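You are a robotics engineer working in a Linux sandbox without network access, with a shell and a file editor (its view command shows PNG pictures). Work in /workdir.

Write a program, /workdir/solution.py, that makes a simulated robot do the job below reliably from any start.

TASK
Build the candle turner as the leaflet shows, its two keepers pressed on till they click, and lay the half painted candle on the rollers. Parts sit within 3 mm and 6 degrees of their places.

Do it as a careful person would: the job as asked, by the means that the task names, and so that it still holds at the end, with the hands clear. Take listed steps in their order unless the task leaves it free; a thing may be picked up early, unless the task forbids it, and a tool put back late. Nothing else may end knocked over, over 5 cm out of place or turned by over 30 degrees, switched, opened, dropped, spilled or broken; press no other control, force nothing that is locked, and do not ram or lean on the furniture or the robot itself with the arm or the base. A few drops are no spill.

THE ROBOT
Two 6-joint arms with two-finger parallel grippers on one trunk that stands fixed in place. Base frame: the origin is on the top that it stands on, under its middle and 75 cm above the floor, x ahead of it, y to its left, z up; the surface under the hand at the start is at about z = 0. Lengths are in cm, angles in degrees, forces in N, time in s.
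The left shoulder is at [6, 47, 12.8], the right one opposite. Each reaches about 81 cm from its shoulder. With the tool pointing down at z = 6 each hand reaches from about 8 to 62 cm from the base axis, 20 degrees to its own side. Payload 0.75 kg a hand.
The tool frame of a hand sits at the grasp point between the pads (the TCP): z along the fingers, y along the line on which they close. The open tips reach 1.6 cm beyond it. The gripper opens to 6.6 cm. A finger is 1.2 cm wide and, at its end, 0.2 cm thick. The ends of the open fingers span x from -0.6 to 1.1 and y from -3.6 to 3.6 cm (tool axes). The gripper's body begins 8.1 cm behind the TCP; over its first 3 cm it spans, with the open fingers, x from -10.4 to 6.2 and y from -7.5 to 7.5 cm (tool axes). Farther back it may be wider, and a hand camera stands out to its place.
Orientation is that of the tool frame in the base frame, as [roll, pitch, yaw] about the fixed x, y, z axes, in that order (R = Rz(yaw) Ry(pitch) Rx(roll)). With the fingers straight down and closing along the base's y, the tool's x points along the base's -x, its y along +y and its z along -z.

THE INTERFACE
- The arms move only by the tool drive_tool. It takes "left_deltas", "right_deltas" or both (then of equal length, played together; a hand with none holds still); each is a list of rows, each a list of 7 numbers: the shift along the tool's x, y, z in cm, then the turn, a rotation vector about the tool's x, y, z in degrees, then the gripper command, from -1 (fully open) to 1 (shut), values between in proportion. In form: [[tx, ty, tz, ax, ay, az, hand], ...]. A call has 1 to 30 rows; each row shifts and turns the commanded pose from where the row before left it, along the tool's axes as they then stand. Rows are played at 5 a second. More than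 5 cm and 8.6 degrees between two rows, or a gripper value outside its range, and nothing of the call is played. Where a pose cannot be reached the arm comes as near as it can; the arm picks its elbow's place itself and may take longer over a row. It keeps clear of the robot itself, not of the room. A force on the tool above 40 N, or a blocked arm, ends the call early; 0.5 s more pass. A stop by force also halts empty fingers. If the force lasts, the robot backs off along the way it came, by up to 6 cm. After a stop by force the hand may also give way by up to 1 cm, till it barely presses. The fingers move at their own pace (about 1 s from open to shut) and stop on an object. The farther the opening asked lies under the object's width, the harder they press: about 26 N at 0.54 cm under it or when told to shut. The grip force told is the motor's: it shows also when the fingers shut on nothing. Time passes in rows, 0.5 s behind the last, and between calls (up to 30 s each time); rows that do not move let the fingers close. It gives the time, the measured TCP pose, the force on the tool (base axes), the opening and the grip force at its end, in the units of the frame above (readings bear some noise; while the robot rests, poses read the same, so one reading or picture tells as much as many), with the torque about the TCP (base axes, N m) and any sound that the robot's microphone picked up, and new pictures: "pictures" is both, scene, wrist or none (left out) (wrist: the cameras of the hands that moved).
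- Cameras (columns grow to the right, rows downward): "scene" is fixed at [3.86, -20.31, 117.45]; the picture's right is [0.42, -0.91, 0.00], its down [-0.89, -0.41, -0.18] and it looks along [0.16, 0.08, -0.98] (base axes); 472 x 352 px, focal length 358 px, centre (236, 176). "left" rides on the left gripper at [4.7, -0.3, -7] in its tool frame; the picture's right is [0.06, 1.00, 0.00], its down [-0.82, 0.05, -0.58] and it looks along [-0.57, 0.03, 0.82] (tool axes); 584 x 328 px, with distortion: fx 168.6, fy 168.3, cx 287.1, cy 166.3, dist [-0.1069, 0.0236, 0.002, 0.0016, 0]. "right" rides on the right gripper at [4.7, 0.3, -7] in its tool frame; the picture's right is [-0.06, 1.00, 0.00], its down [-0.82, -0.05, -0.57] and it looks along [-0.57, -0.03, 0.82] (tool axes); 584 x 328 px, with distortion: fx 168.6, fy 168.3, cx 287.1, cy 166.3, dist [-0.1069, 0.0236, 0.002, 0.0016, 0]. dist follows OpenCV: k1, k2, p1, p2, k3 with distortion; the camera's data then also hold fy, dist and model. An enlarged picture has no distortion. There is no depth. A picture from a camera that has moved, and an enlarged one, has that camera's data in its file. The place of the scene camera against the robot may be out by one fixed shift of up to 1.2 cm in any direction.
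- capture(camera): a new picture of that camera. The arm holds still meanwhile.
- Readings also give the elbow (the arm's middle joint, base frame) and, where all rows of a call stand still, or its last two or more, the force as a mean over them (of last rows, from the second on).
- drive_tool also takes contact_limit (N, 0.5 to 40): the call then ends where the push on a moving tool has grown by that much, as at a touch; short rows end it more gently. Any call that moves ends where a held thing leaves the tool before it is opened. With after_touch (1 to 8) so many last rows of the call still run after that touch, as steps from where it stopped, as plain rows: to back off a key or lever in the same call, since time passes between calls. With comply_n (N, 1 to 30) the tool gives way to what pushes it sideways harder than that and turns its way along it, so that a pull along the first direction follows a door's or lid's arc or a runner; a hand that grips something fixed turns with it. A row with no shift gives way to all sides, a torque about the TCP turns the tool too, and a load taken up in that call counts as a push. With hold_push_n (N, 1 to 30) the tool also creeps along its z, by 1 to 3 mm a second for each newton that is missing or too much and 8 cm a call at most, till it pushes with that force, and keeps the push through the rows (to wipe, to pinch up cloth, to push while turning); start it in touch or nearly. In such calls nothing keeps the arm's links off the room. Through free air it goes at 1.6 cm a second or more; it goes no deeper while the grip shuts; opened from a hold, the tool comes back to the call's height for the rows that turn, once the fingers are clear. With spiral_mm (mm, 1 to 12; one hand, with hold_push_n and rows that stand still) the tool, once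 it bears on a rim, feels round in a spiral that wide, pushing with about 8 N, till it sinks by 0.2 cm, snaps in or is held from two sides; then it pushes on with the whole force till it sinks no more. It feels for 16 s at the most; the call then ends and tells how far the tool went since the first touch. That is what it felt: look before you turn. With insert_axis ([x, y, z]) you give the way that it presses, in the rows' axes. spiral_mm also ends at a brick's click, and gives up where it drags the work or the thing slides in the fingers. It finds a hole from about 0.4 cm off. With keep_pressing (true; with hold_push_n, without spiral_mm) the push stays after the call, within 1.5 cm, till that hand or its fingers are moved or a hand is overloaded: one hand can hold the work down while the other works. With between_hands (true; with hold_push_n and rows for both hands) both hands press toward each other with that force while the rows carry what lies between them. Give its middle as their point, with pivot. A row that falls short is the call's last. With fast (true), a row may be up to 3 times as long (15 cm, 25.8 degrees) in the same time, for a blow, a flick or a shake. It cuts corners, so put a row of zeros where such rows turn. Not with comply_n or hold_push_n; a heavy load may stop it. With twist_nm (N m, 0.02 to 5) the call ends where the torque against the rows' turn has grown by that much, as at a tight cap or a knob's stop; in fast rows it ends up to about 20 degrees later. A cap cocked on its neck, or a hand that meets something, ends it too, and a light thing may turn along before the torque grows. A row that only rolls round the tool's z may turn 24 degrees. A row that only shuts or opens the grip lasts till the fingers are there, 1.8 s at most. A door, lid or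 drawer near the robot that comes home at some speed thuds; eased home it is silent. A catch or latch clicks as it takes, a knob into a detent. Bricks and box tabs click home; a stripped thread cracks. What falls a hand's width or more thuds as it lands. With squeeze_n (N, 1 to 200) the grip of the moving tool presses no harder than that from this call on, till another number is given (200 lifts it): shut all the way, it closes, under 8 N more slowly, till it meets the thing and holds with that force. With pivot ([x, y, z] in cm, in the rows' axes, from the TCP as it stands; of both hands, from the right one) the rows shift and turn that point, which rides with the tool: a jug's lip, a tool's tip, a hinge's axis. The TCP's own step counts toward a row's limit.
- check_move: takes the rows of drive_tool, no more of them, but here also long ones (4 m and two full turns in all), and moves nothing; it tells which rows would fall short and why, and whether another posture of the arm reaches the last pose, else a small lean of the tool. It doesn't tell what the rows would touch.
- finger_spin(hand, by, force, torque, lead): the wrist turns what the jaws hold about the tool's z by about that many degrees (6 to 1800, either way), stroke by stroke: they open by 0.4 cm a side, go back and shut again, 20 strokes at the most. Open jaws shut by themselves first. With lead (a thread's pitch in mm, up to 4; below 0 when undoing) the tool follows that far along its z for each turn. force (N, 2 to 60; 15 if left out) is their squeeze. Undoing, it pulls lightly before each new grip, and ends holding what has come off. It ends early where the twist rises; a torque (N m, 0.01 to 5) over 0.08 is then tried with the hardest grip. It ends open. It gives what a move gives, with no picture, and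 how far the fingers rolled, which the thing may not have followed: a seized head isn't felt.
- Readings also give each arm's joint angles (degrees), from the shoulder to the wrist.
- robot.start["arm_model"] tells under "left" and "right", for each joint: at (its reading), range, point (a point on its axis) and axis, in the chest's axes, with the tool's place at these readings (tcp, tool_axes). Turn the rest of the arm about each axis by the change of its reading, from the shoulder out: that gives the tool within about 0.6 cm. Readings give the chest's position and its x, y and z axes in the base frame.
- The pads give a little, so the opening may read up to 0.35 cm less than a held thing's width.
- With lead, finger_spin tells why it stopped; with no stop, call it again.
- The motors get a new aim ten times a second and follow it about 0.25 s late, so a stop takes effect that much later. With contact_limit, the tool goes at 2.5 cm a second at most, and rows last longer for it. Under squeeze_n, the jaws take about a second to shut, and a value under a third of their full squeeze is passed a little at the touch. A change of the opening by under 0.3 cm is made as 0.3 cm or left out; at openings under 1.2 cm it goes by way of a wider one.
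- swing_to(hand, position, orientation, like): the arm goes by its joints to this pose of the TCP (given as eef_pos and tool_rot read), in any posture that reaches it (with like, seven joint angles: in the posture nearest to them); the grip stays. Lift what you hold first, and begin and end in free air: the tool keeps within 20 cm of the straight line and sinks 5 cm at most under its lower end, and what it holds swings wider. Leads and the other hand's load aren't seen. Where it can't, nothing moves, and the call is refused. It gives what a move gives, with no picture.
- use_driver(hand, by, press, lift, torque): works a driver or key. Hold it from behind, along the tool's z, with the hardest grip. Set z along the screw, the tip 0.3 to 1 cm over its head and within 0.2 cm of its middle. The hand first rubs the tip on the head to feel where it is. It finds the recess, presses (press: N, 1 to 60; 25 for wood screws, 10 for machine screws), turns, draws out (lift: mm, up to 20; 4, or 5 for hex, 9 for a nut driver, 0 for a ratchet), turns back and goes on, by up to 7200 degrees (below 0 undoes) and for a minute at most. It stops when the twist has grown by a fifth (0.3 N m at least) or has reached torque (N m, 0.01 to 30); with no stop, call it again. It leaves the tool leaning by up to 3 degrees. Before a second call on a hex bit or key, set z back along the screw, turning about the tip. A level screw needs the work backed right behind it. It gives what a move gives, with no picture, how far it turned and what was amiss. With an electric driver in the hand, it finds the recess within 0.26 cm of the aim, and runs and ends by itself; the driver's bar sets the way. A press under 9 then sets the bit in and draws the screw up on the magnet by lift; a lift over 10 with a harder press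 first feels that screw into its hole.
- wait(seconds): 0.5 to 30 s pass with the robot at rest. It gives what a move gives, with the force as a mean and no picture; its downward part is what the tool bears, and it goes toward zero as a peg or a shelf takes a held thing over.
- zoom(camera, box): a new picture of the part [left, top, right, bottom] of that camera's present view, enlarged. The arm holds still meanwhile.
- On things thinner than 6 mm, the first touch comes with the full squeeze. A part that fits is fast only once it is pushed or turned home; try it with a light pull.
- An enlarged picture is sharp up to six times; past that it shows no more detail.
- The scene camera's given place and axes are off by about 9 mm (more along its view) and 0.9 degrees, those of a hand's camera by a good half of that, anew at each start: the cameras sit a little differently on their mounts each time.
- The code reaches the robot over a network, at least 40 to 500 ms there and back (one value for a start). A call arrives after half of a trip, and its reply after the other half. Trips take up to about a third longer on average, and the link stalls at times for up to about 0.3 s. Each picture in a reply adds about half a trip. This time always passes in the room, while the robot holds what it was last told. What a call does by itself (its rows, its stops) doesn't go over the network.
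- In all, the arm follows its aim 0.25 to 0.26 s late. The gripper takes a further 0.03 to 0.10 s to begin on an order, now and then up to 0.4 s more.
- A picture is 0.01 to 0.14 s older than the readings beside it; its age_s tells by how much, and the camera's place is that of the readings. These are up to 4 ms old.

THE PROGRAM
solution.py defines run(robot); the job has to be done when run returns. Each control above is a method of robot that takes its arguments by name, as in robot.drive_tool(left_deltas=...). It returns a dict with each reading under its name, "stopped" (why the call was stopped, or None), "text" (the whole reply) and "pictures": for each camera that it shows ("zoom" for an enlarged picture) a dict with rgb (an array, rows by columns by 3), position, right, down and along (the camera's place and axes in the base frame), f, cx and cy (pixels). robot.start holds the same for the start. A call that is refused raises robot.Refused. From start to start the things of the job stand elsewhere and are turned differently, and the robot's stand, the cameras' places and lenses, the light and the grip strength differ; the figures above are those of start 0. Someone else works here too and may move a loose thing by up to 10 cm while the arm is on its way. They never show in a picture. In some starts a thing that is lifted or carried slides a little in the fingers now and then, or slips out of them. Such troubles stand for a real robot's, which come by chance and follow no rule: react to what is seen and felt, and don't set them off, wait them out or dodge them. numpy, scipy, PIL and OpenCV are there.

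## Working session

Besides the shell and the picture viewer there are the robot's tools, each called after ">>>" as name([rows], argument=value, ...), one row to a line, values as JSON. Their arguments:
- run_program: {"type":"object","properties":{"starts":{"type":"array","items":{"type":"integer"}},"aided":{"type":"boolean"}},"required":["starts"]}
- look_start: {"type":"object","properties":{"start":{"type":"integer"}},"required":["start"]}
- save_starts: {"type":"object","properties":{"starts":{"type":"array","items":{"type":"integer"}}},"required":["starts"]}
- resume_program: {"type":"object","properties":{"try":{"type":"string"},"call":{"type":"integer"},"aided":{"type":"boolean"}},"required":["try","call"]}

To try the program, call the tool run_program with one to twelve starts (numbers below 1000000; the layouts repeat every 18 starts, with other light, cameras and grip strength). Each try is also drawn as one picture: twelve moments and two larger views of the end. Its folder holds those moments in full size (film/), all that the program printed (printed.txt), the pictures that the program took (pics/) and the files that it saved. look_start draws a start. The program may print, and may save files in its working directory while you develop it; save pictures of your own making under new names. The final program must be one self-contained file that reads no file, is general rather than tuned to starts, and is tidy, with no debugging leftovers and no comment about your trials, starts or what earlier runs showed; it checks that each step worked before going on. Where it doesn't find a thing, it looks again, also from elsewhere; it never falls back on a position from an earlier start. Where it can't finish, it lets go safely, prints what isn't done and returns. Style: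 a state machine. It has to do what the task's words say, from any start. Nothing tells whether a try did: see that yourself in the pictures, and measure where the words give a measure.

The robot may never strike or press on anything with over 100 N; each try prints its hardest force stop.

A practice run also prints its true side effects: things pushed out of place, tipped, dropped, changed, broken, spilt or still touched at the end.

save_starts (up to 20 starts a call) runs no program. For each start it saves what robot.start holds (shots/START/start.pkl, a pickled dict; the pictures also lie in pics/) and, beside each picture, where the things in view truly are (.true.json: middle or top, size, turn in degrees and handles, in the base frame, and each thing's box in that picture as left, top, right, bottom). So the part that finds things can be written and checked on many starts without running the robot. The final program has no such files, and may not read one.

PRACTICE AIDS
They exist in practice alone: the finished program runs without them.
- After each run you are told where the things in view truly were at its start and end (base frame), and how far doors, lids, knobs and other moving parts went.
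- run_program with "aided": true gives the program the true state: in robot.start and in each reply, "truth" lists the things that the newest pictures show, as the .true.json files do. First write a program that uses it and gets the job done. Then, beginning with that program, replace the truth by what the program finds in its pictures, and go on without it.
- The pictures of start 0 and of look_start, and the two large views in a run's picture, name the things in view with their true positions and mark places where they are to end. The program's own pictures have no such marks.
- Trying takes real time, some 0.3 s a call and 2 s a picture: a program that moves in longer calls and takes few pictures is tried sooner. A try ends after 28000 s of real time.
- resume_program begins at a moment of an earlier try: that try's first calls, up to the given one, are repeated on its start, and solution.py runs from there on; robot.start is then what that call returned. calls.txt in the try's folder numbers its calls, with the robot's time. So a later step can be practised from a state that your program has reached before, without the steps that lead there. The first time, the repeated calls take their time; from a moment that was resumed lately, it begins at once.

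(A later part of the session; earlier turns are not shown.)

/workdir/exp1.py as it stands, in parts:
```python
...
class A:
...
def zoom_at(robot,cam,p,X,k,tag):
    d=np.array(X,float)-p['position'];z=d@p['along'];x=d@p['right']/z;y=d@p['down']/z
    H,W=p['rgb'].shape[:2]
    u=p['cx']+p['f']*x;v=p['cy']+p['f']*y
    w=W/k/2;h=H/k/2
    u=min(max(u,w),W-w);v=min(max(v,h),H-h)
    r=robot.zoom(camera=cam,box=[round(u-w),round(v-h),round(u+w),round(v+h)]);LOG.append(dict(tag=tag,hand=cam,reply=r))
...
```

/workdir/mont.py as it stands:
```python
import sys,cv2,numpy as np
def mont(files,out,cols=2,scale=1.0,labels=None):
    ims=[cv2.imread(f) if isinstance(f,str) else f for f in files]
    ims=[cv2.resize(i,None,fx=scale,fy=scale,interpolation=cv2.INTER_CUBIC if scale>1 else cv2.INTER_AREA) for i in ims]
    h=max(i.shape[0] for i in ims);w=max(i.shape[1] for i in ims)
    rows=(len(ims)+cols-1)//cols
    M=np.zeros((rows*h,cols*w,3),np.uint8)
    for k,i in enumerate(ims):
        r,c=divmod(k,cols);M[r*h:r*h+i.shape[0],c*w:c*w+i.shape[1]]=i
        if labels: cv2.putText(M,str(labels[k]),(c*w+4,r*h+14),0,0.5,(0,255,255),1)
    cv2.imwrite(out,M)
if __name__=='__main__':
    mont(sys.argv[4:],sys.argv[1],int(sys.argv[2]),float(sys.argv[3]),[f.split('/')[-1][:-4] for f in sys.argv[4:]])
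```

View /workdir/tmp/a.png

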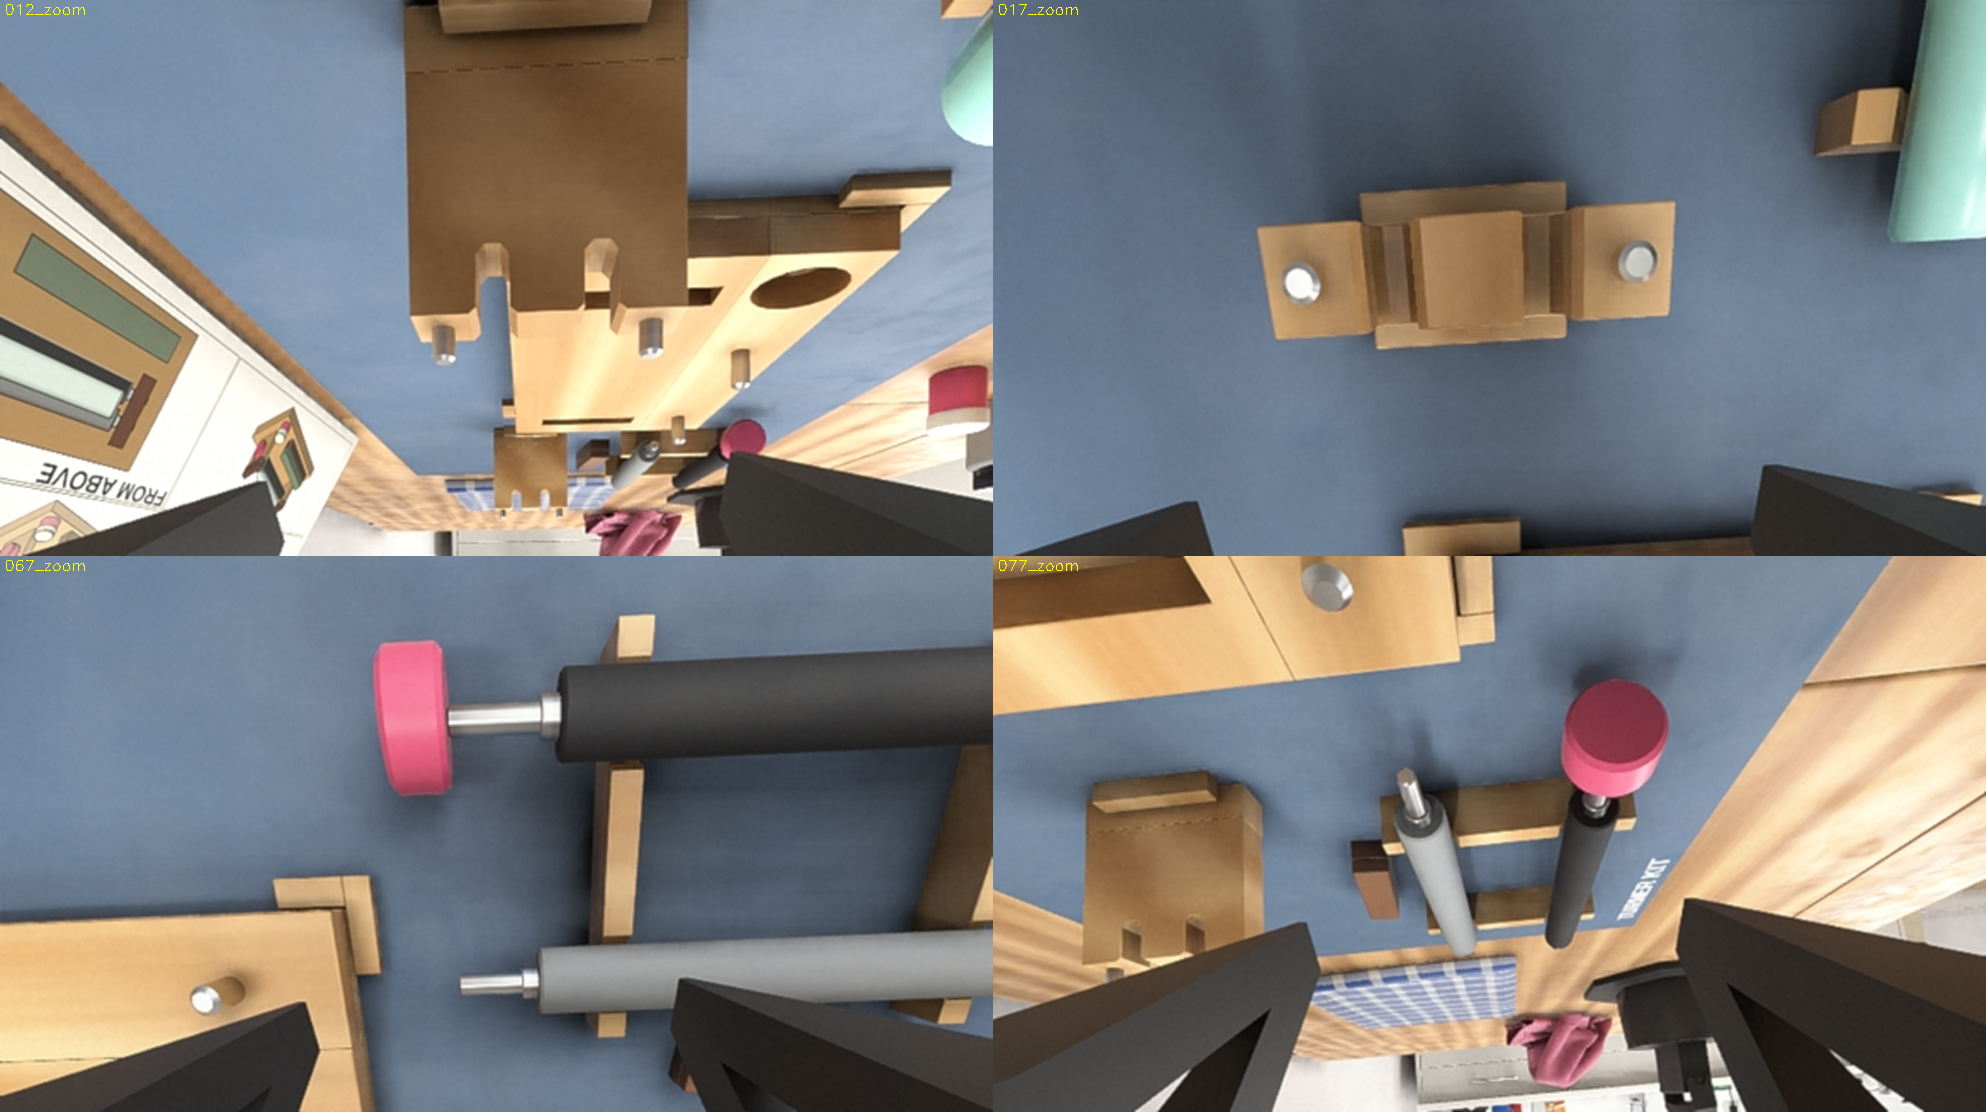

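```bash
mkdir -p /workdir/src; cd /workdir; cat > src/a_head.py <<'E'
"""Builds the candle turner: posts, rollers, keepers, hand rest, lacquer pot, candle.

Every part and the kit board are known as solid models. Pictures are matched to these
models, which tells where the cameras, the fingers and the parts truly are. A state
machine fetches one part after the other, steers it over its seat by sight, presses it
home and checks the result before it goes on. Lengths are in cm, forces in N.
"""
import itertools

import cv2
import numpy as np
from scipy.spatial.transform import Rotation

# ----------------------------------------------------------------------------- poses

EX, EY, EZ = np.eye(3)
RAD = np.pi / 180


def unit(v):
    return np.asarray(v, float) / (np.linalg.norm(v) + 1e-12)


def turn(axis, degrees):
    return Rotation.from_rotvec(unit(axis) * degrees * RAD).as_matrix()


def rotvec(R):
    return Rotation.from_matrix(R[:3, :3]).as_rotvec()


def pose(p=(0, 0, 0), R=None):
    T = np.eye(4)
    T[:3, 3] = p
    if R is not None:
        T[:3, :3] = R
    return T


def inv(T):
    return pose(-T[:3, :3].T @ T[:3, 3], T[:3, :3].T)


def apply(T, points):
    return np.asarray(points, float) @ T[:3, :3].T + T[:3, 3]


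def shifted(T, d):
    return pose(T[:3, 3] + d, T[:3, :3])


def nudged(T, step, pivot):
    """T shifted by step[:3] and turned by step[3:] about pivot, both in outer axes."""
    R = Rotation.from_rotvec(step[3:]).as_matrix()
    return pose(R @ (T[:3, 3] - pivot) + pivot + step[:3], R @ T[:3, :3])


def gap(A, B, at=(0, 0, 0)):
    """The shift of the point `at` and the turn that take pose B to pose A."""
    return np.r_[apply(A, at) - apply(B, at), rotvec(A[:3, :3] @ B[:3, :3].T)]


def angle(A, B):
    return np.linalg.norm(rotvec(A[:3, :3] @ B[:3, :3].T)) / RAD


def blend(A, B, t):
    return nudged(A, gap(B, A) * t, A[:3, 3])


E
cat > src/b_solids.py <<'E'
# ----------------------------------------------------------------------------- solids

# Materials: typical RGB, and the spread of log brightness and of log colour ratios.
MATERIALS = {
    "unknown": ((128, 128, 128), 3.0, 1.0),
    "mat": ((92, 116, 150), 0.35, 0.08),
    "table": ((195, 145, 92), 0.40, 0.14),
    "wood": ((190, 140, 82), 0.55, 0.16),
    "walnut": ((100, 62, 45), 0.50, 0.14),
    "felt": ((108, 128, 98), 0.40, 0.09),
    "pink": ((205, 68, 105), 0.40, 0.22),
    "lid": ((225, 215, 205), 0.35, 0.11),
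    "wax": ((222, 215, 220), 0.30, 0.10),
    "mint": ((160, 220, 205), 0.30, 0.10),
    "grey": ((130, 134, 138), 0.38, 0.08),
    "rubber": ((55, 57, 58), 0.40, 0.08),
    "steel": ((165, 162, 160), 0.55, 0.15),
    "finger": ((42, 40, 40), 0.40, 0.12),
}
MATERIAL = {name: i for i, name in enumerate(MATERIALS)}


def tones(rgb):
    """Log brightness and two log colour ratios."""
    v = np.log(np.asarray(rgb, np.float32) + 8)
    return np.stack([v.mean(-1), v[..., 0] - v[..., 1], v[..., 1] - v[..., 2]], -1)


TONE = tones([m[0] for m in MATERIALS.values()])
SPREAD = np.array([(m[1], m[2], m[2]) for m in MATERIALS.values()])


class Solid:
    """A convex piece along one axis: a prism, or a cone's frustum (see `rod`)."""

    def __init__(self, material, axis, ends, outline, radii=None, cut=False, lines=True):
        self.material, self.cut, self.lines = MATERIAL[material], cut, lines
        self.ends, self.radii = ends, radii
        self.frame = np.roll(np.eye(3), -axis - 1, axis=0)
        outline = np.asarray(outline, float)
        if radii is None:
            rings = [outline, outline]
        else:
            self.middle = outline
            a = np.arange(20) * np.pi / 10
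            rings = [outline + 1.006 * r * np.c_[np.cos(a), np.sin(a)] for r in radii]
        low, high = (np.c_[r, np.full(len(r), e)] @ self.frame for r, e in zip(rings, ends))
        self.corners = np.r_[low, high]
        self.centre = self.corners.mean(0)
        self.size = np.linalg.norm(self.corners - self.centre, axis=1).max()
        sides = np.cross(np.roll(low, -1, 0) - low, high - low)
        sides /= np.linalg.norm(sides, axis=1)[:, None]
        sides *= np.sign(((low - self.centre) * sides).sum(1))[:, None]
        self.normals = np.r_[sides, [-self.frame[2], self.frame[2]]]
        self.offsets = np.r_[(sides * low).sum(1), -ends[0], ends[1]]
        self.segments = (np.r_[low, high, low], np.r_[np.roll(low, -1, 0), np.roll(high, -1, 0), high])

    def span(self, origin, rays):
        """Where rays enter and leave the piece, and through which faces."""
        slope = rays @ self.normals.T
        slope[np.abs(slope) < 1e-9] = 1e-9
        t = (self.offsets - self.normals @ origin) / slope
        enter, leave = np.where(slope < 0, t, -np.inf), np.where(slope > 0, t, np.inf)
        i, j, k = enter.argmax(1), leave.argmin(1), np.arange(len(rays))
        return enter[k, i], leave[k, j], self.normals[i], self.normals[j]

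    def edges(self, eye):
        """The straight stretches (starts, ends) that may show as lines from `eye`."""
        if self.radii is None:
            return self.segments
        (a0, a1), (r0, r1) = self.ends, self.radii
        e = self.frame @ eye - [*self.middle, 0]
        reach = (r0 + (r1 - r0) * (e[2] - a0) / (a1 - a0)) / (np.hypot(e[0], e[1]) + 1e-9)
        limb = np.arctan2(e[1], e[0]) + np.arccos(np.clip(reach, -1, 1)) * np.array([-1, 1])
        n = 32 if max(r0, r1) > 0.6 else 12
        a, w = np.arange(n) * 2 * np.pi / n, np.pi / n

        def ring(r, at, a):
            return np.c_[self.middle + r * np.c_[np.cos(a), np.sin(a)], np.full(len(a), at)] @ self.frame

        s = 1 + w * w / 3
        return (np.r_[ring(r0, a0, limb), ring(r0 * s, a0, a - w), ring(r1 * s, a1, a - w)],
                np.r_[ring(r1, a1, limb), ring(r0 * s, a0, a + w), ring(r1 * s, a1, a + w)])


def block(material, x, y, z, **options):
    (x0, x1), (y0, y1) = sorted(x), sorted(y)
    return Solid(material, 2, z, [(x0, y0), (x1, y0), (x1, y1), (x0, y1)], **options)


def rod(material, axis, ends, radius, middle=(0, 0), end_radius=None, **options):
    radii = (radius, radius if end_radius is None else end_radius)
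    if ends[0] > ends[1]:
        ends, radii = ends[::-1], radii[::-1]
    return Solid(material, axis, ends, middle, radii, **options)


def both(half, about=0.0):
    return about - half, about + half


class Shape:
    """Solids, of which the first may have others cut out of it."""

    def __init__(self, *solids):
        self.solids = solids
        self.filled = [s for s in solids if not s.cut]
        self.cuts = [s for s in solids if s.cut]
        self.corners = np.concatenate([s.corners for s in self.filled])
        self.low, self.high = self.corners.min(0), self.corners.max(0)
        self.centre = (self.low + self.high) / 2
        self.size = np.linalg.norm(self.corners - self.centre, axis=1).max()

    def trace(self, origin, rays):
        """Depth, material, normal and hollowness of what each unit ray meets first."""
        n = len(rays)
        depth, material = np.full(n, np.inf), np.zeros(n, int)
        normal, hollow = np.zeros((n, 3)), np.zeros(n, bool)
        for s in self.filled:
            k = rays_near(origin, rays, s.centre, s.size)
            if not len(k):
                continue
            t, out, face, _ = s.span(origin, rays[k])
            inside = np.zeros(len(k), bool)
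            if s is self.filled[0] and self.cuts:
                spans = [c.span(origin, rays[k]) for c in self.cuts]
                for t0, t1, _, wall in spans + spans:
                    m = (t0 <= t + 1e-4) & (t < t1)
                    t[m], face[m], inside[m] = t1[m], -wall[m], True
            m = (t < out) & (t > 0) & (t < depth[k])
            k = k[m]
            depth[k], material[k], normal[k], hollow[k] = t[m], s.material, face[m], inside[m]
        return depth, material, normal, hollow

    def distance(self, points):
        """How far points lie outside the shape, at least; negative inside."""
        return np.min([(points @ s.normals.T - s.offsets).max(1) for s in self.filled], axis=0)


def rays_near(origin, rays, centre, size):
    d = centre - origin
    along = rays @ d
    return np.flatnonzero((d @ d - along ** 2 < size ** 2) & (along > -size))


class Body:
    """A shape at a pose."""

    def __init__(self, shape, T):
        self.shape, self.T = shape, T

    @property
    def centre(self):
        return apply(self.T, self.shape.centre)


def trace(bodies, origin, rays):
    """For unit rays: depth, index of the body (-1 for none), material, normal, hollowness."""
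    n = len(rays)
    depth, which, material = np.full(n, np.inf), np.full(n, -1), np.zeros(n, int)
    normal, hollow = np.zeros((n, 3)), np.zeros(n, bool)
    for i, b in enumerate(bodies):
        k = rays_near(origin, rays, b.centre, b.shape.size)
        if len(k):
            R = b.T[:3, :3]
            t, mat, face, inside = b.shape.trace((origin - b.T[:3, 3]) @ R, rays[k] @ R)
            m = t < depth[k]
            k = k[m]
            depth[k], which[k], material[k], normal[k], hollow[k] = t[m], i, mat[m], face[m] @ R.T, inside[m]
    return depth, which, material, normal, hollow


E
cat > src/d_vision.py <<'E'
# ----------------------------------------------------------------------------- pictures


def camera_pose(picture):
    u, _, vt = np.linalg.svd(np.c_[picture["right"], picture["down"], picture["along"]])
    return pose(picture["position"], u @ vt)


class View:
    """A picture without distortion; T is the camera's pose (x right, y down, z along)."""

    def __init__(self, picture, T=None):
        rgb = np.asarray(picture["rgb"], np.uint8)
        self.f, self.c = picture["f"], np.array([picture["cx"], picture["cy"]]) - 0.5
        self.T = camera_pose(picture) if T is None else T
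        if picture.get("dist") is not None:
            K = np.array([[self.f, 0, self.c[0]], [0, picture.get("fy", self.f), self.c[1]], [0, 0, 1]])
            rgb = cv2.undistort(rgb, K, np.array(picture["dist"], float), None,
                                np.array([[self.f, 0, self.c[0]], [0, self.f, self.c[1]], [0, 0, 1]]))
        self.rgb = rgb
        self.size = np.array(rgb.shape[1::-1])
        self.smooth = cv2.GaussianBlur(rgb.astype(np.float32), (0, 0), 0.8)
        self.cast = np.zeros(3)

    @property
    def eye(self):
        return self.T[:3, 3]

    def project(self, points):
        p = (np.atleast_2d(points) - self.eye) @ self.T[:3, :3]
        z = np.maximum(p[:, 2], 1e-3)
        return self.c + self.f * p[:, :2] / z[:, None], p[:, 2]

    def rays(self, pixels):
        d = np.c_[(np.atleast_2d(pixels) - self.c) / self.f, np.ones(len(np.atleast_2d(pixels)))]
        return (d / np.linalg.norm(d, axis=1)[:, None]) @ self.T[:3, :3].T

    def on_level(self, pixels, z):
        d = self.rays(pixels)
        return self.eye + d * ((z - self.eye[2]) / np.minimum(d[:, 2], -1e-3))[:, None]

    def shows(self, pixels, margin=0):
        return ((pixels >= margin) & (pixels <= self.size - 1 - margin)).all(-1)

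    def colours(self, pixels):
        flat = pixels.reshape(-1, 2).astype(np.float32)
        pad = -len(flat) % 512
        grid = np.r_[flat, np.zeros((pad, 2), np.float32)].reshape(-1, 512, 2)
        out = cv2.remap(self.smooth, grid, None, cv2.INTER_LINEAR, borderMode=cv2.BORDER_REPLICATE)
        return out.reshape(-1, 3)[:len(flat)].reshape(*pixels.shape[:-1], 3)

    def likeness(self, tone, material):
        """From 0 to 1: how well tones suit materials."""
        d = (tone - self.cast - TONE[material]) / SPREAD[material]
        return (1 + (d * d).sum(-1) / 6) ** -3.0


class Outline:
    """Points on the lines that some bodies should show in a view, and what lies on both sides."""

    def __init__(self, view, targets, others=(), spacing=5.0, limit=900):
        self.view = view
        bodies = list(targets) + [b for b in others if not any(b is t for t in targets)]
        a, b, owner, self.source = [], [], [], []
        for i, body in enumerate(targets):
            eye = apply(inv(body.T), view.eye)
            for j, s in enumerate(body.shape.solids):
                if s.lines:
                    start, end = s.edges(eye)
                    a.append(apply(body.T, start))
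                    b.append(apply(body.T, end))
                    owner.append(np.c_[np.full(len(start), i), np.full(len(start), j), np.arange(len(start))])
        a, b, owner = np.concatenate(a), np.concatenate(b), np.concatenate(owner)
        length = np.linalg.norm(b - a, axis=1)
        way = (b - a) / (length[:, None] + 1e-9)
        nearest = a + way * np.clip(((view.eye - a) * way).sum(1), 0, length)[:, None]
        pixels = length * view.f / np.maximum(np.linalg.norm(nearest - view.eye, axis=1), 3)
        count = np.floor(np.minimum(pixels / spacing, 150) + np.arange(len(a)) * 0.618 % 1).astype(int)
        line = np.repeat(np.arange(len(a)), count)
        part = (np.arange(len(line)) - np.repeat(np.cumsum(count) - count, count) + 0.5) / count[line]
        points = a[line] + (b - a)[line] * part[:, None]
        uv, z = view.project(points)
        along = view.project(points + 0.02 * way[line])[0] - uv
        stretch = np.linalg.norm(along, axis=1)
        k = np.flatnonzero((z > 2) & view.shows(uv, 3) & (stretch > 0.002 * view.f / np.maximum(z, 1)))
        k = k[np.linspace(0, len(k) - 1, min(len(k), 4 * limit)).astype(int)]
        points, uv, line, part = points[k], uv[k], line[k], part[k]
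        across = along[k][:, ::-1] * [1, -1] / stretch[k, None]
        far = np.linalg.norm(points - view.eye, axis=1)
        n = len(k)
        sides = np.r_[uv - 1.6 * across, uv + 1.6 * across]
        depth, which, material, normal, hollow = (
            v.reshape(2, n, *v.shape[1:]) for v in trace(bodies, view.eye, view.rays(sides)))
        slack = 0.08 + 7 * far / view.f
        mine = (which == owner[line, 0]) & (np.abs(depth - far) < slack)
        step = np.abs(np.minimum(depth[0], 1e3) - np.minimum(depth[1], 1e3)) > 2 * slack
        crease = (normal[0] * normal[1]).sum(1) < 0.75
        differ = material[0] != material[1]
        k = np.flatnonzero(mine.any(0) & (depth > far - slack).all(0) & (differ | step | crease))
        k = k[np.linspace(0, len(k) - 1, min(len(k), limit)).astype(int)]
        self.points, self.uv, self.across, self.far = points[k], uv[k], across[k], far[k]
        self.material, self.line, self.source = material[:, k], line[k], np.c_[owner[line[k]], part[k]]
        light = 0.55 * np.maximum(normal[:, k, 2], 0) - 0.45 * hollow[:, k]
        self.shade = light[1] - light[0]
        self.plain = ~differ[k]

    def __len__(self):
        return len(self.points)

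    def strength(self, before, after, slope):
        """How well a change from the tones before to those after passes for each point's line."""
        m = self.material.reshape(2, -1, *[1] * (before.ndim - 2))
        change = after - before
        fit = np.sqrt(self.view.likeness(before, m[0]) * self.view.likeness(after, m[1]))
        known = (m[0] > 0) & (m[1] > 0)
        expected = (TONE[m[1]] - TONE[m[0]]) * [0.5, 1, 1]
        expected[..., 0] += 0.5 * self.shade.reshape(m[0].shape)
        change = change * [0.5, 1, 1]
        size = np.linalg.norm(expected, axis=-1)
        agree = (change * expected).sum(-1) / (np.linalg.norm(change, axis=-1) * size + 1e-6)
        sure = known * np.clip(size / 0.2, 0, 1)
        return fit * (1 - sure * 0.85 * np.clip(0.6 - agree, 0, 1)) * slope / (slope + 0.035)

    def candidates(self, reach):
        """Pixels (n, 4, 2) on each point's normal where its line may be, and their weights."""
        t = np.arange(-reach - 3, reach + 4.0)
        line = self.uv[:, None] + t[:, None] * self.across[:, None]
        side = self.across[:, None, ::-1] * [1.5, -1.5]
        rgb = sum(self.view.colours(line + k * side) for k in (-1, 0, 1)) / 3
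        tone = tones(rgb)
        level = np.linalg.norm(rgb[:, 2:] - rgb[:, :-2], axis=-1)[:, 1:-1]
        slope = np.linalg.norm((tone[:, 4:-2] - tone[:, 2:-4]) * [0.7, 1, 1], axis=-1) / 2
        left, middle, right = level[:, :-2], level[:, 1:-1], level[:, 2:]
        peak = (middle >= left) & (middle > right) & self.view.shows(line[:, 3:-3], 2)
        weight = self.strength(tone[:, :-6] * 0.5 + tone[:, 1:-5] * 0.5,
                               tone[:, 6:] * 0.5 + tone[:, 5:-1] * 0.5, slope) * peak
        at = t[3:-3] + np.clip(0.5 * (left - right) / np.minimum(left - 2 * middle + right, -1e-6), -0.5, 0.5)
        best = np.argsort(-weight, axis=1)[:, :4]
        at, weight = np.take_along_axis(at, best, 1), np.take_along_axis(weight, best, 1)
        return self.uv[:, None] + at[..., None] * self.across[:, None], weight

    def best_shift(self, reach):
        """The shift in pixels, within reach, that lays the outline best on the picture."""
        step = max(1.0, reach / 14)
        g = np.arange(-reach, reach + step / 2, step)
        shifts = np.stack(np.meshgrid(g, g), -1).reshape(-1, 2)
        at = self.uv[:, None] + shifts
        w = self.across[:, None] * max(2.0, 0.9 * step)
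        before, after = tones(self.view.colours(at - w)), tones(self.view.colours(at + w))
        slope = np.linalg.norm((after - before) * [0.7, 1, 1], axis=-1) / 6
        score = (self.strength(before, after, slope) * self.view.shows(at)).mean(0)
        return shifts[np.argmax(score * (1 - 0.1 * (shifts ** 2).sum(1) / reach ** 2))]


class Fit:
    """The outcome of matching: the move, its covariance, and the share of lines found."""

    def __init__(self, move, covariance, found, count):
        self.move, self.covariance, self.found, self.count = move, covariance, found, count


def match(views, targets, others, doubt, pivot, cameras=False, reach=(14, 7, 4), carried=()):
    """Finds the rigid move about pivot that lays the targets' lines on the pictures.

    doubt is the move's covariance, or its six standard deviations. Nothing is changed:
    with `cameras`, the views (and the bodies `carried` with them) are thought to be off,
    and the inverse of the move corrects them.
    """
    doubt = np.asarray(doubt, float)
    prior = np.linalg.inv(np.diag(doubt ** 2) if doubt.ndim == 1 else doubt)
    state, H, found, count = np.zeros(6), prior, 0.0, 0
    for r in reach:
        move = nudged(np.eye(4), state, pivot)
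        moved = [Body(b.shape, move @ b.T) for b in targets]
        rest = [Body(b.shape, move @ b.T) if cameras else b
                for b in others if not any(b is t for t in targets)] + list(carried)
        lines = [o for o in (Outline(v, moved, rest) for v in views) if len(o) > 3]
        if not lines:
            return Fit(move, np.linalg.inv(prior), 0.0, 0)
        if r > 20:
            seen = [(o, o.uv[:, None] + o.best_shift(r), np.full((len(o), 1), 0.3))
                    for o in (Outline(o.view, moved, rest, limit=160) for o in lines)]
        else:
            seen = [(o, *o.candidates(r)) for o in lines]
        start = [apply(inv(move), o.points) for o, _, _ in seen]
        for width in np.geomspace(0.6 * r, max(1.0, 0.2 * r), 6) * (3 if r > 20 else 1):
            move = nudged(np.eye(4), state, pivot)
            H, g, found, count = prior.copy(), -prior @ state, 0.0, 0
            for (o, pixels, weight), points in zip(seen, start):
                view, points = o.view, apply(move, points)
                uv, z = view.project(points)
                miss = ((pixels - uv[:, None]) * o.across[:, None]).sum(-1)
                weight = weight / (1 + (miss / width) ** 2) ** 2
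                k, best = np.arange(len(uv)), weight.argmax(1)
                miss, weight = miss[k, best], weight[k, best]
                pull = np.c_[o.across, -((uv - view.c) * o.across).sum(1) / view.f] * (view.f / z)[:, None]
                pull = pull @ view.T[:3, :3].T
                J = np.c_[pull, np.cross(points - pivot - state[:3], pull)]
                crowd = 1 + np.bincount(o.line)[o.line] / 6
                w = np.minimum(2 * weight, 1) / crowd / (0.5 + (0.02 * view.f / z) ** 2)
                H += J.T @ (J * w[:, None])
                g += J.T @ (w * miss)
                clear = np.where(o.plain, 0.4, 1.0)
                found += (clear * np.minimum(weight / 0.15, 1) * (np.abs(miss) < 1.5 + 0.05 * view.f / z)).sum()
                count += clear.sum()
            state = state + np.linalg.solve(H, g)
    return Fit(nudged(np.eye(4), state, pivot), np.linalg.inv(H), found / count, count)


E
cat > geom.py <<'E'
P=dict(top=2.7,sx=1.5,sy=8.5,sl=2.83,sw=0.73,sd=1.2,wx=-3.9,wy=-8.8,wr=1.65,wd=0.8,px=-3.9,py=2.6,ps=5.5,pr=0.4,
 bo=0.75,bi=0.1,bl=2.4,bh=0.8,bly=2.0,hl=2.0,hi=0.75,ho=1.3,hh=0.8,
 ph=6.2,nx=1.05,nw=0.33,nd=1.3,nc=0.15,kx=2.15,kr=0.23,
 rl=7.2,cl=7.6,cr=0.45,ar=0.3,kn0=9.95,
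 ry=24,rs=5,rw=0.4,rx0=-11.8,rx1=-2.2,rh=3.0,
 cy0=-20.5,cy1=-27,cw=0.4,cxh=2.0,ch=2.7,
 lid=2.6,potr=1.55,resth=1.7,mintl=1.6)
def build(P):
    g=type('G',(),P)
    kit=[block('wood',both(6),both(11.2),(0.9,g.top))]
    kit+=[block('wood',both(g.sl,g.sx),both(g.sw,s*g.sy),(g.top-g.sd,g.top),cut=True) for s in(-1,1)]
    kit+=[rod('wood',2,(g.top-g.wd,g.top),g.wr,(g.wx,g.wy),cut=True)]
    for s in(-1,1):
        kit+=[rod('steel',2,(g.top,4.15),g.pr,(g.px,g.py+s*g.ps)),rod('steel',2,(4.15,4.3),g.pr,(g.px,g.py+s*g.ps),g.pr-0.13)]
    for sx in(-1,1):
        for sy in(-1,1):
            kit+=[block('wood',(sx*(6+g.bo),sx*(6+g.bo-g.bl-0.6)),(sy*(11.2+g.bi),sy*(11.2+g.bo)),(0.9,0.9+g.bh)),
                  block('wood',(sx*(6+g.bi),sx*(6+g.bo)),(sy*(11.2+g.bi),sy*(11.2-g.bly)),(0.9,0.9+g.bh))]
            kit+=[block('wood',both(g.hl,5),(sx*17.5+sy*g.hi,sx*17.5+sy*g.ho),(0.9,0.9+g.hh))]
    for s in(-1,1):
        kit+=[block('wood',(g.rx0,g.rx1),both(g.rw,g.ry+s*g.rs),(0.9,g.rh))]
    for y in(g.cy0,g.cy1):
        kit+=[block('wood',both(g.cxh,-4),both(g.cw,y),(0.9,g.ch))]
    kit+=[block('mat',both(17,0.5),both(38),(0.88,0.9)),block('table',both(17,0.5),both(38),(0,0.88),lines=False),block('table',(-45,38),(-41,90),(-1,0),lines=False)]
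    post=[block('wood',both(2.8),both(.7),(0,g.ph))]
    for s in(-1,1):
        x=s*g.nx;z=g.ph
        post+=[Solid('wood',1,both(.7),[(z-g.nd,x-g.nw+.15),(z-g.nd+.2,x-g.nw),(z,x-g.nw),(z,x+g.nw),(z-g.nd+.2,x+g.nw),(z-g.nd,x+g.nw-.15)],cut=True),
               Solid('wood',1,both(.7),[(z-g.nc*1.5,x-g.nw),(z,x-g.nw-g.nc),(z,x+g.nw+g.nc),(z-g.nc*1.5,x+g.nw)],cut=True)]
        post+=[rod('steel',2,(g.ph,6.82),g.kr,(s*g.kx,0)),rod('steel',2,(6.82,6.9),g.kr,(s*g.kx,0),g.kr-.06)]
    plain=[rod('grey',1,both(g.rl),.9),rod('steel',1,both(g.cl),g.cr),rod('steel',1,both(9.4),g.ar)]
    drive=[rod('rubber',1,both(g.rl),.9),rod('steel',1,both(g.cl),g.cr),rod('steel',1,(-g.kn0,9.4),g.ar),rod('pink',1,(-11.2,-g.kn0),1.4)]
    keeper=[block('walnut',both(2.9),both(.8),(0,1.6))]
    rest=[block('walnut',both(1.1),both(7),(0,g.resth)),block('felt',both(1.1),both(7),(g.resth,3))]
    pot=[rod('pink',2,(0,g.lid),g.potr),rod('lid',2,(g.lid,3.6),1.6)]
    candle=[rod('mint',1,(g.mintl,7.1),1.1),rod('wax',1,(-3.6,g.mintl),1.1),rod('wax',1,(-3.6,-4.8),1.1,end_radius=.9),rod('wax',1,(-4.8,-6.2),.9,end_radius=.15),rod('wax',1,(-6.2,-7.1),.12)]
    return {k:Shape(*v) for k,v in dict(kit=kit,post=post,plain=plain,drive=drive,keeper=keeper,rest=rest,pot=pot,candle=candle).items()}
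E
cat > dbg.py <<'E'
def draw(view,targets,others=(),scale=2,img=None,col=(0,255,0),cand=False):
    if img is None: img=cv2.resize(view.rgb[:,:,::-1],None,fx=scale,fy=scale,interpolation=cv2.INTER_CUBIC).copy()
    o=Outline(view,targets,others,spacing=4,limit=3000)
    for uv,pl in zip(o.uv,o.plain):
        p=((uv+.5)*scale-.5)*16
        cv2.circle(img,(int(p[0]),int(p[1])),14,(0,255,255) if pl else col,-1,cv2.LINE_AA,4)
    return img
E
cat > calib1.py <<'E'
import pickle,time
for f in ['src/a_head.py','src/b_solids.py','src/d_vision.py','geom.py','dbg.py']: exec(open(f).read())
from mont import mont
S=build(P);B=np.array([33,-16.5,0])
def world(S):
    return dict(kit=Body(S['kit'],pose(B)),postR=Body(S['post'],pose(B+[5,-17.5,.9])),postL=Body(S['post'],pose(B+[5,17.5,.9])),
    plain=Body(S['plain'],pose([29,7.5,3.05])),drive=Body(S['drive'],pose([23,8,3.05])),candle=Body(S['candle'],pose([29,-41.1,2.8])),
    kL=Body(S['keeper'],pose([32.5,8,.9],turn(EZ,82))),kR=Body(S['keeper'],pose([46,-47,.9],turn(EZ,75))),rest=Body(S['rest'],pose([12.1,-28.9,0],turn(EZ,11))),pot=Body(S['pot'],pose([11.4,-6.9,0])))
W=world(S)
if __name__=='__main__':
  L=pickle.load(open('runs/005_start0/log.pkl','rb'))
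  ims=[]
  for e in L:
    if 'zoom' in e['reply'].get('pictures',{}):
        v=View(e['reply']['pictures']['zoom']);t=time.time()
        sc=e['hand']=='scene'
        bs=list(W.values())
        piv=v.eye+v.T[:3,2]*(110 if sc else 8)
        f=match([v],bs,[],[1,1,1]+[(.5 if sc else 4)*RAD]*3,piv,True,reach=(50,25,14,7,4))
        T0=v.T;v.T=inv(f.move)@v.T
        print(e['tag'],'%.2f'%f.found,int(f.count),gap(v.T,T0)[:3].round(2),(gap(v.T,T0)[3:]/RAD).round(1),'%.2fs'%(time.time()-t))
        ims.append(draw(v,bs,scale=1.6))
  mont(ims[:6],'tmp/a.png',2);mont(ims[7:13],'tmp/b.png',2)
E
python3 calib1.py
```

```text
base 0.60 507 [ 0.39  0.73 -0.99] [-0.1  0.  -0.2] 0.20s
postR 0.52 443 [-0.28  1.49 -0.87] [-0.5 -0.3 -0.1] 0.17s
postL 0.56 555 [-0.83  0.25 -0.84] [ 0.1 -0.5 -0.3] 0.17s
roll 0.58 761 [ 0.09 -0.46 -0.75] [ 0.4 -0.1  0.1] 0.19s
candle 0.38 344 [ 0.2   0.09 -0.25] [0.1 0.1 0.2] 0.16s
rest 0.79 219 [ 0.35  1.25 -0.63] [ 0.1  0.1 -0.2] 0.15s
pot 0.51 131 [ 0.75  0.62 -1.29] [-0.1  0.1  0.3] 0.13s
post90 0.50 723 [0.49 0.03 0.46] [ 2.7 -2.  -1.2] 0.22s
post90 0.29 441 [ 0.24 -0.07 -0.7 ] [2.9 2.4 0.4] 0.16s
post0 0.67 566 [ 0.53 -0.54 -0.05] [ 0.   1.  -1.3] 0.17s
candle 0.37 428 [ 0.6  -0.05 -0.16] [ 2.2  1.  -0.1] 0.16s
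baseR 0.47 473 [ 0.58 -0.32 -0.05] [2.  1.7 0.3] 0.17s
baseR 0.40 768 [ 0.37 -0.23  0.15] [ 2.9 -0.1 -0.4] 0.20s
baseL 0.47 522 [ 0.61 -0.47  0.05] [1.7 1.9 0.6] 0.16s
baseF 0.47 700 [ 0.66 -0.65  0.09] [-1.   1.9 -1.1] 0.19s
rest 0.59 243 [0.22 1.16 0.5 ] [ 0.5  2.7 -0.2] 0.15s
rest 0.41 520 [0.16 0.75 0.25] [2.7 0.3 0. ] 0.16s
pot 0.42 281 [0.65 0.21 1.15] [-0.9 -0.8 -0.1] 0.15s
knob 0.32 611 [ 0.54 -0.65  0.09] [1.8 1.5 1. ] 0.17s
roll 0.48 760 [ 0.83 -0.59  0.25] [1.2 2.4 1.4] 0.19s
roll 0.55 737 [0.6  0.29 0.51] [ 1.7  0.7 -0.5] 0.20s
keeper 0.79 275 [ 0.52 -0.5   0.2 ] [ 1.1 -0.1 -0.8] 0.14s
```

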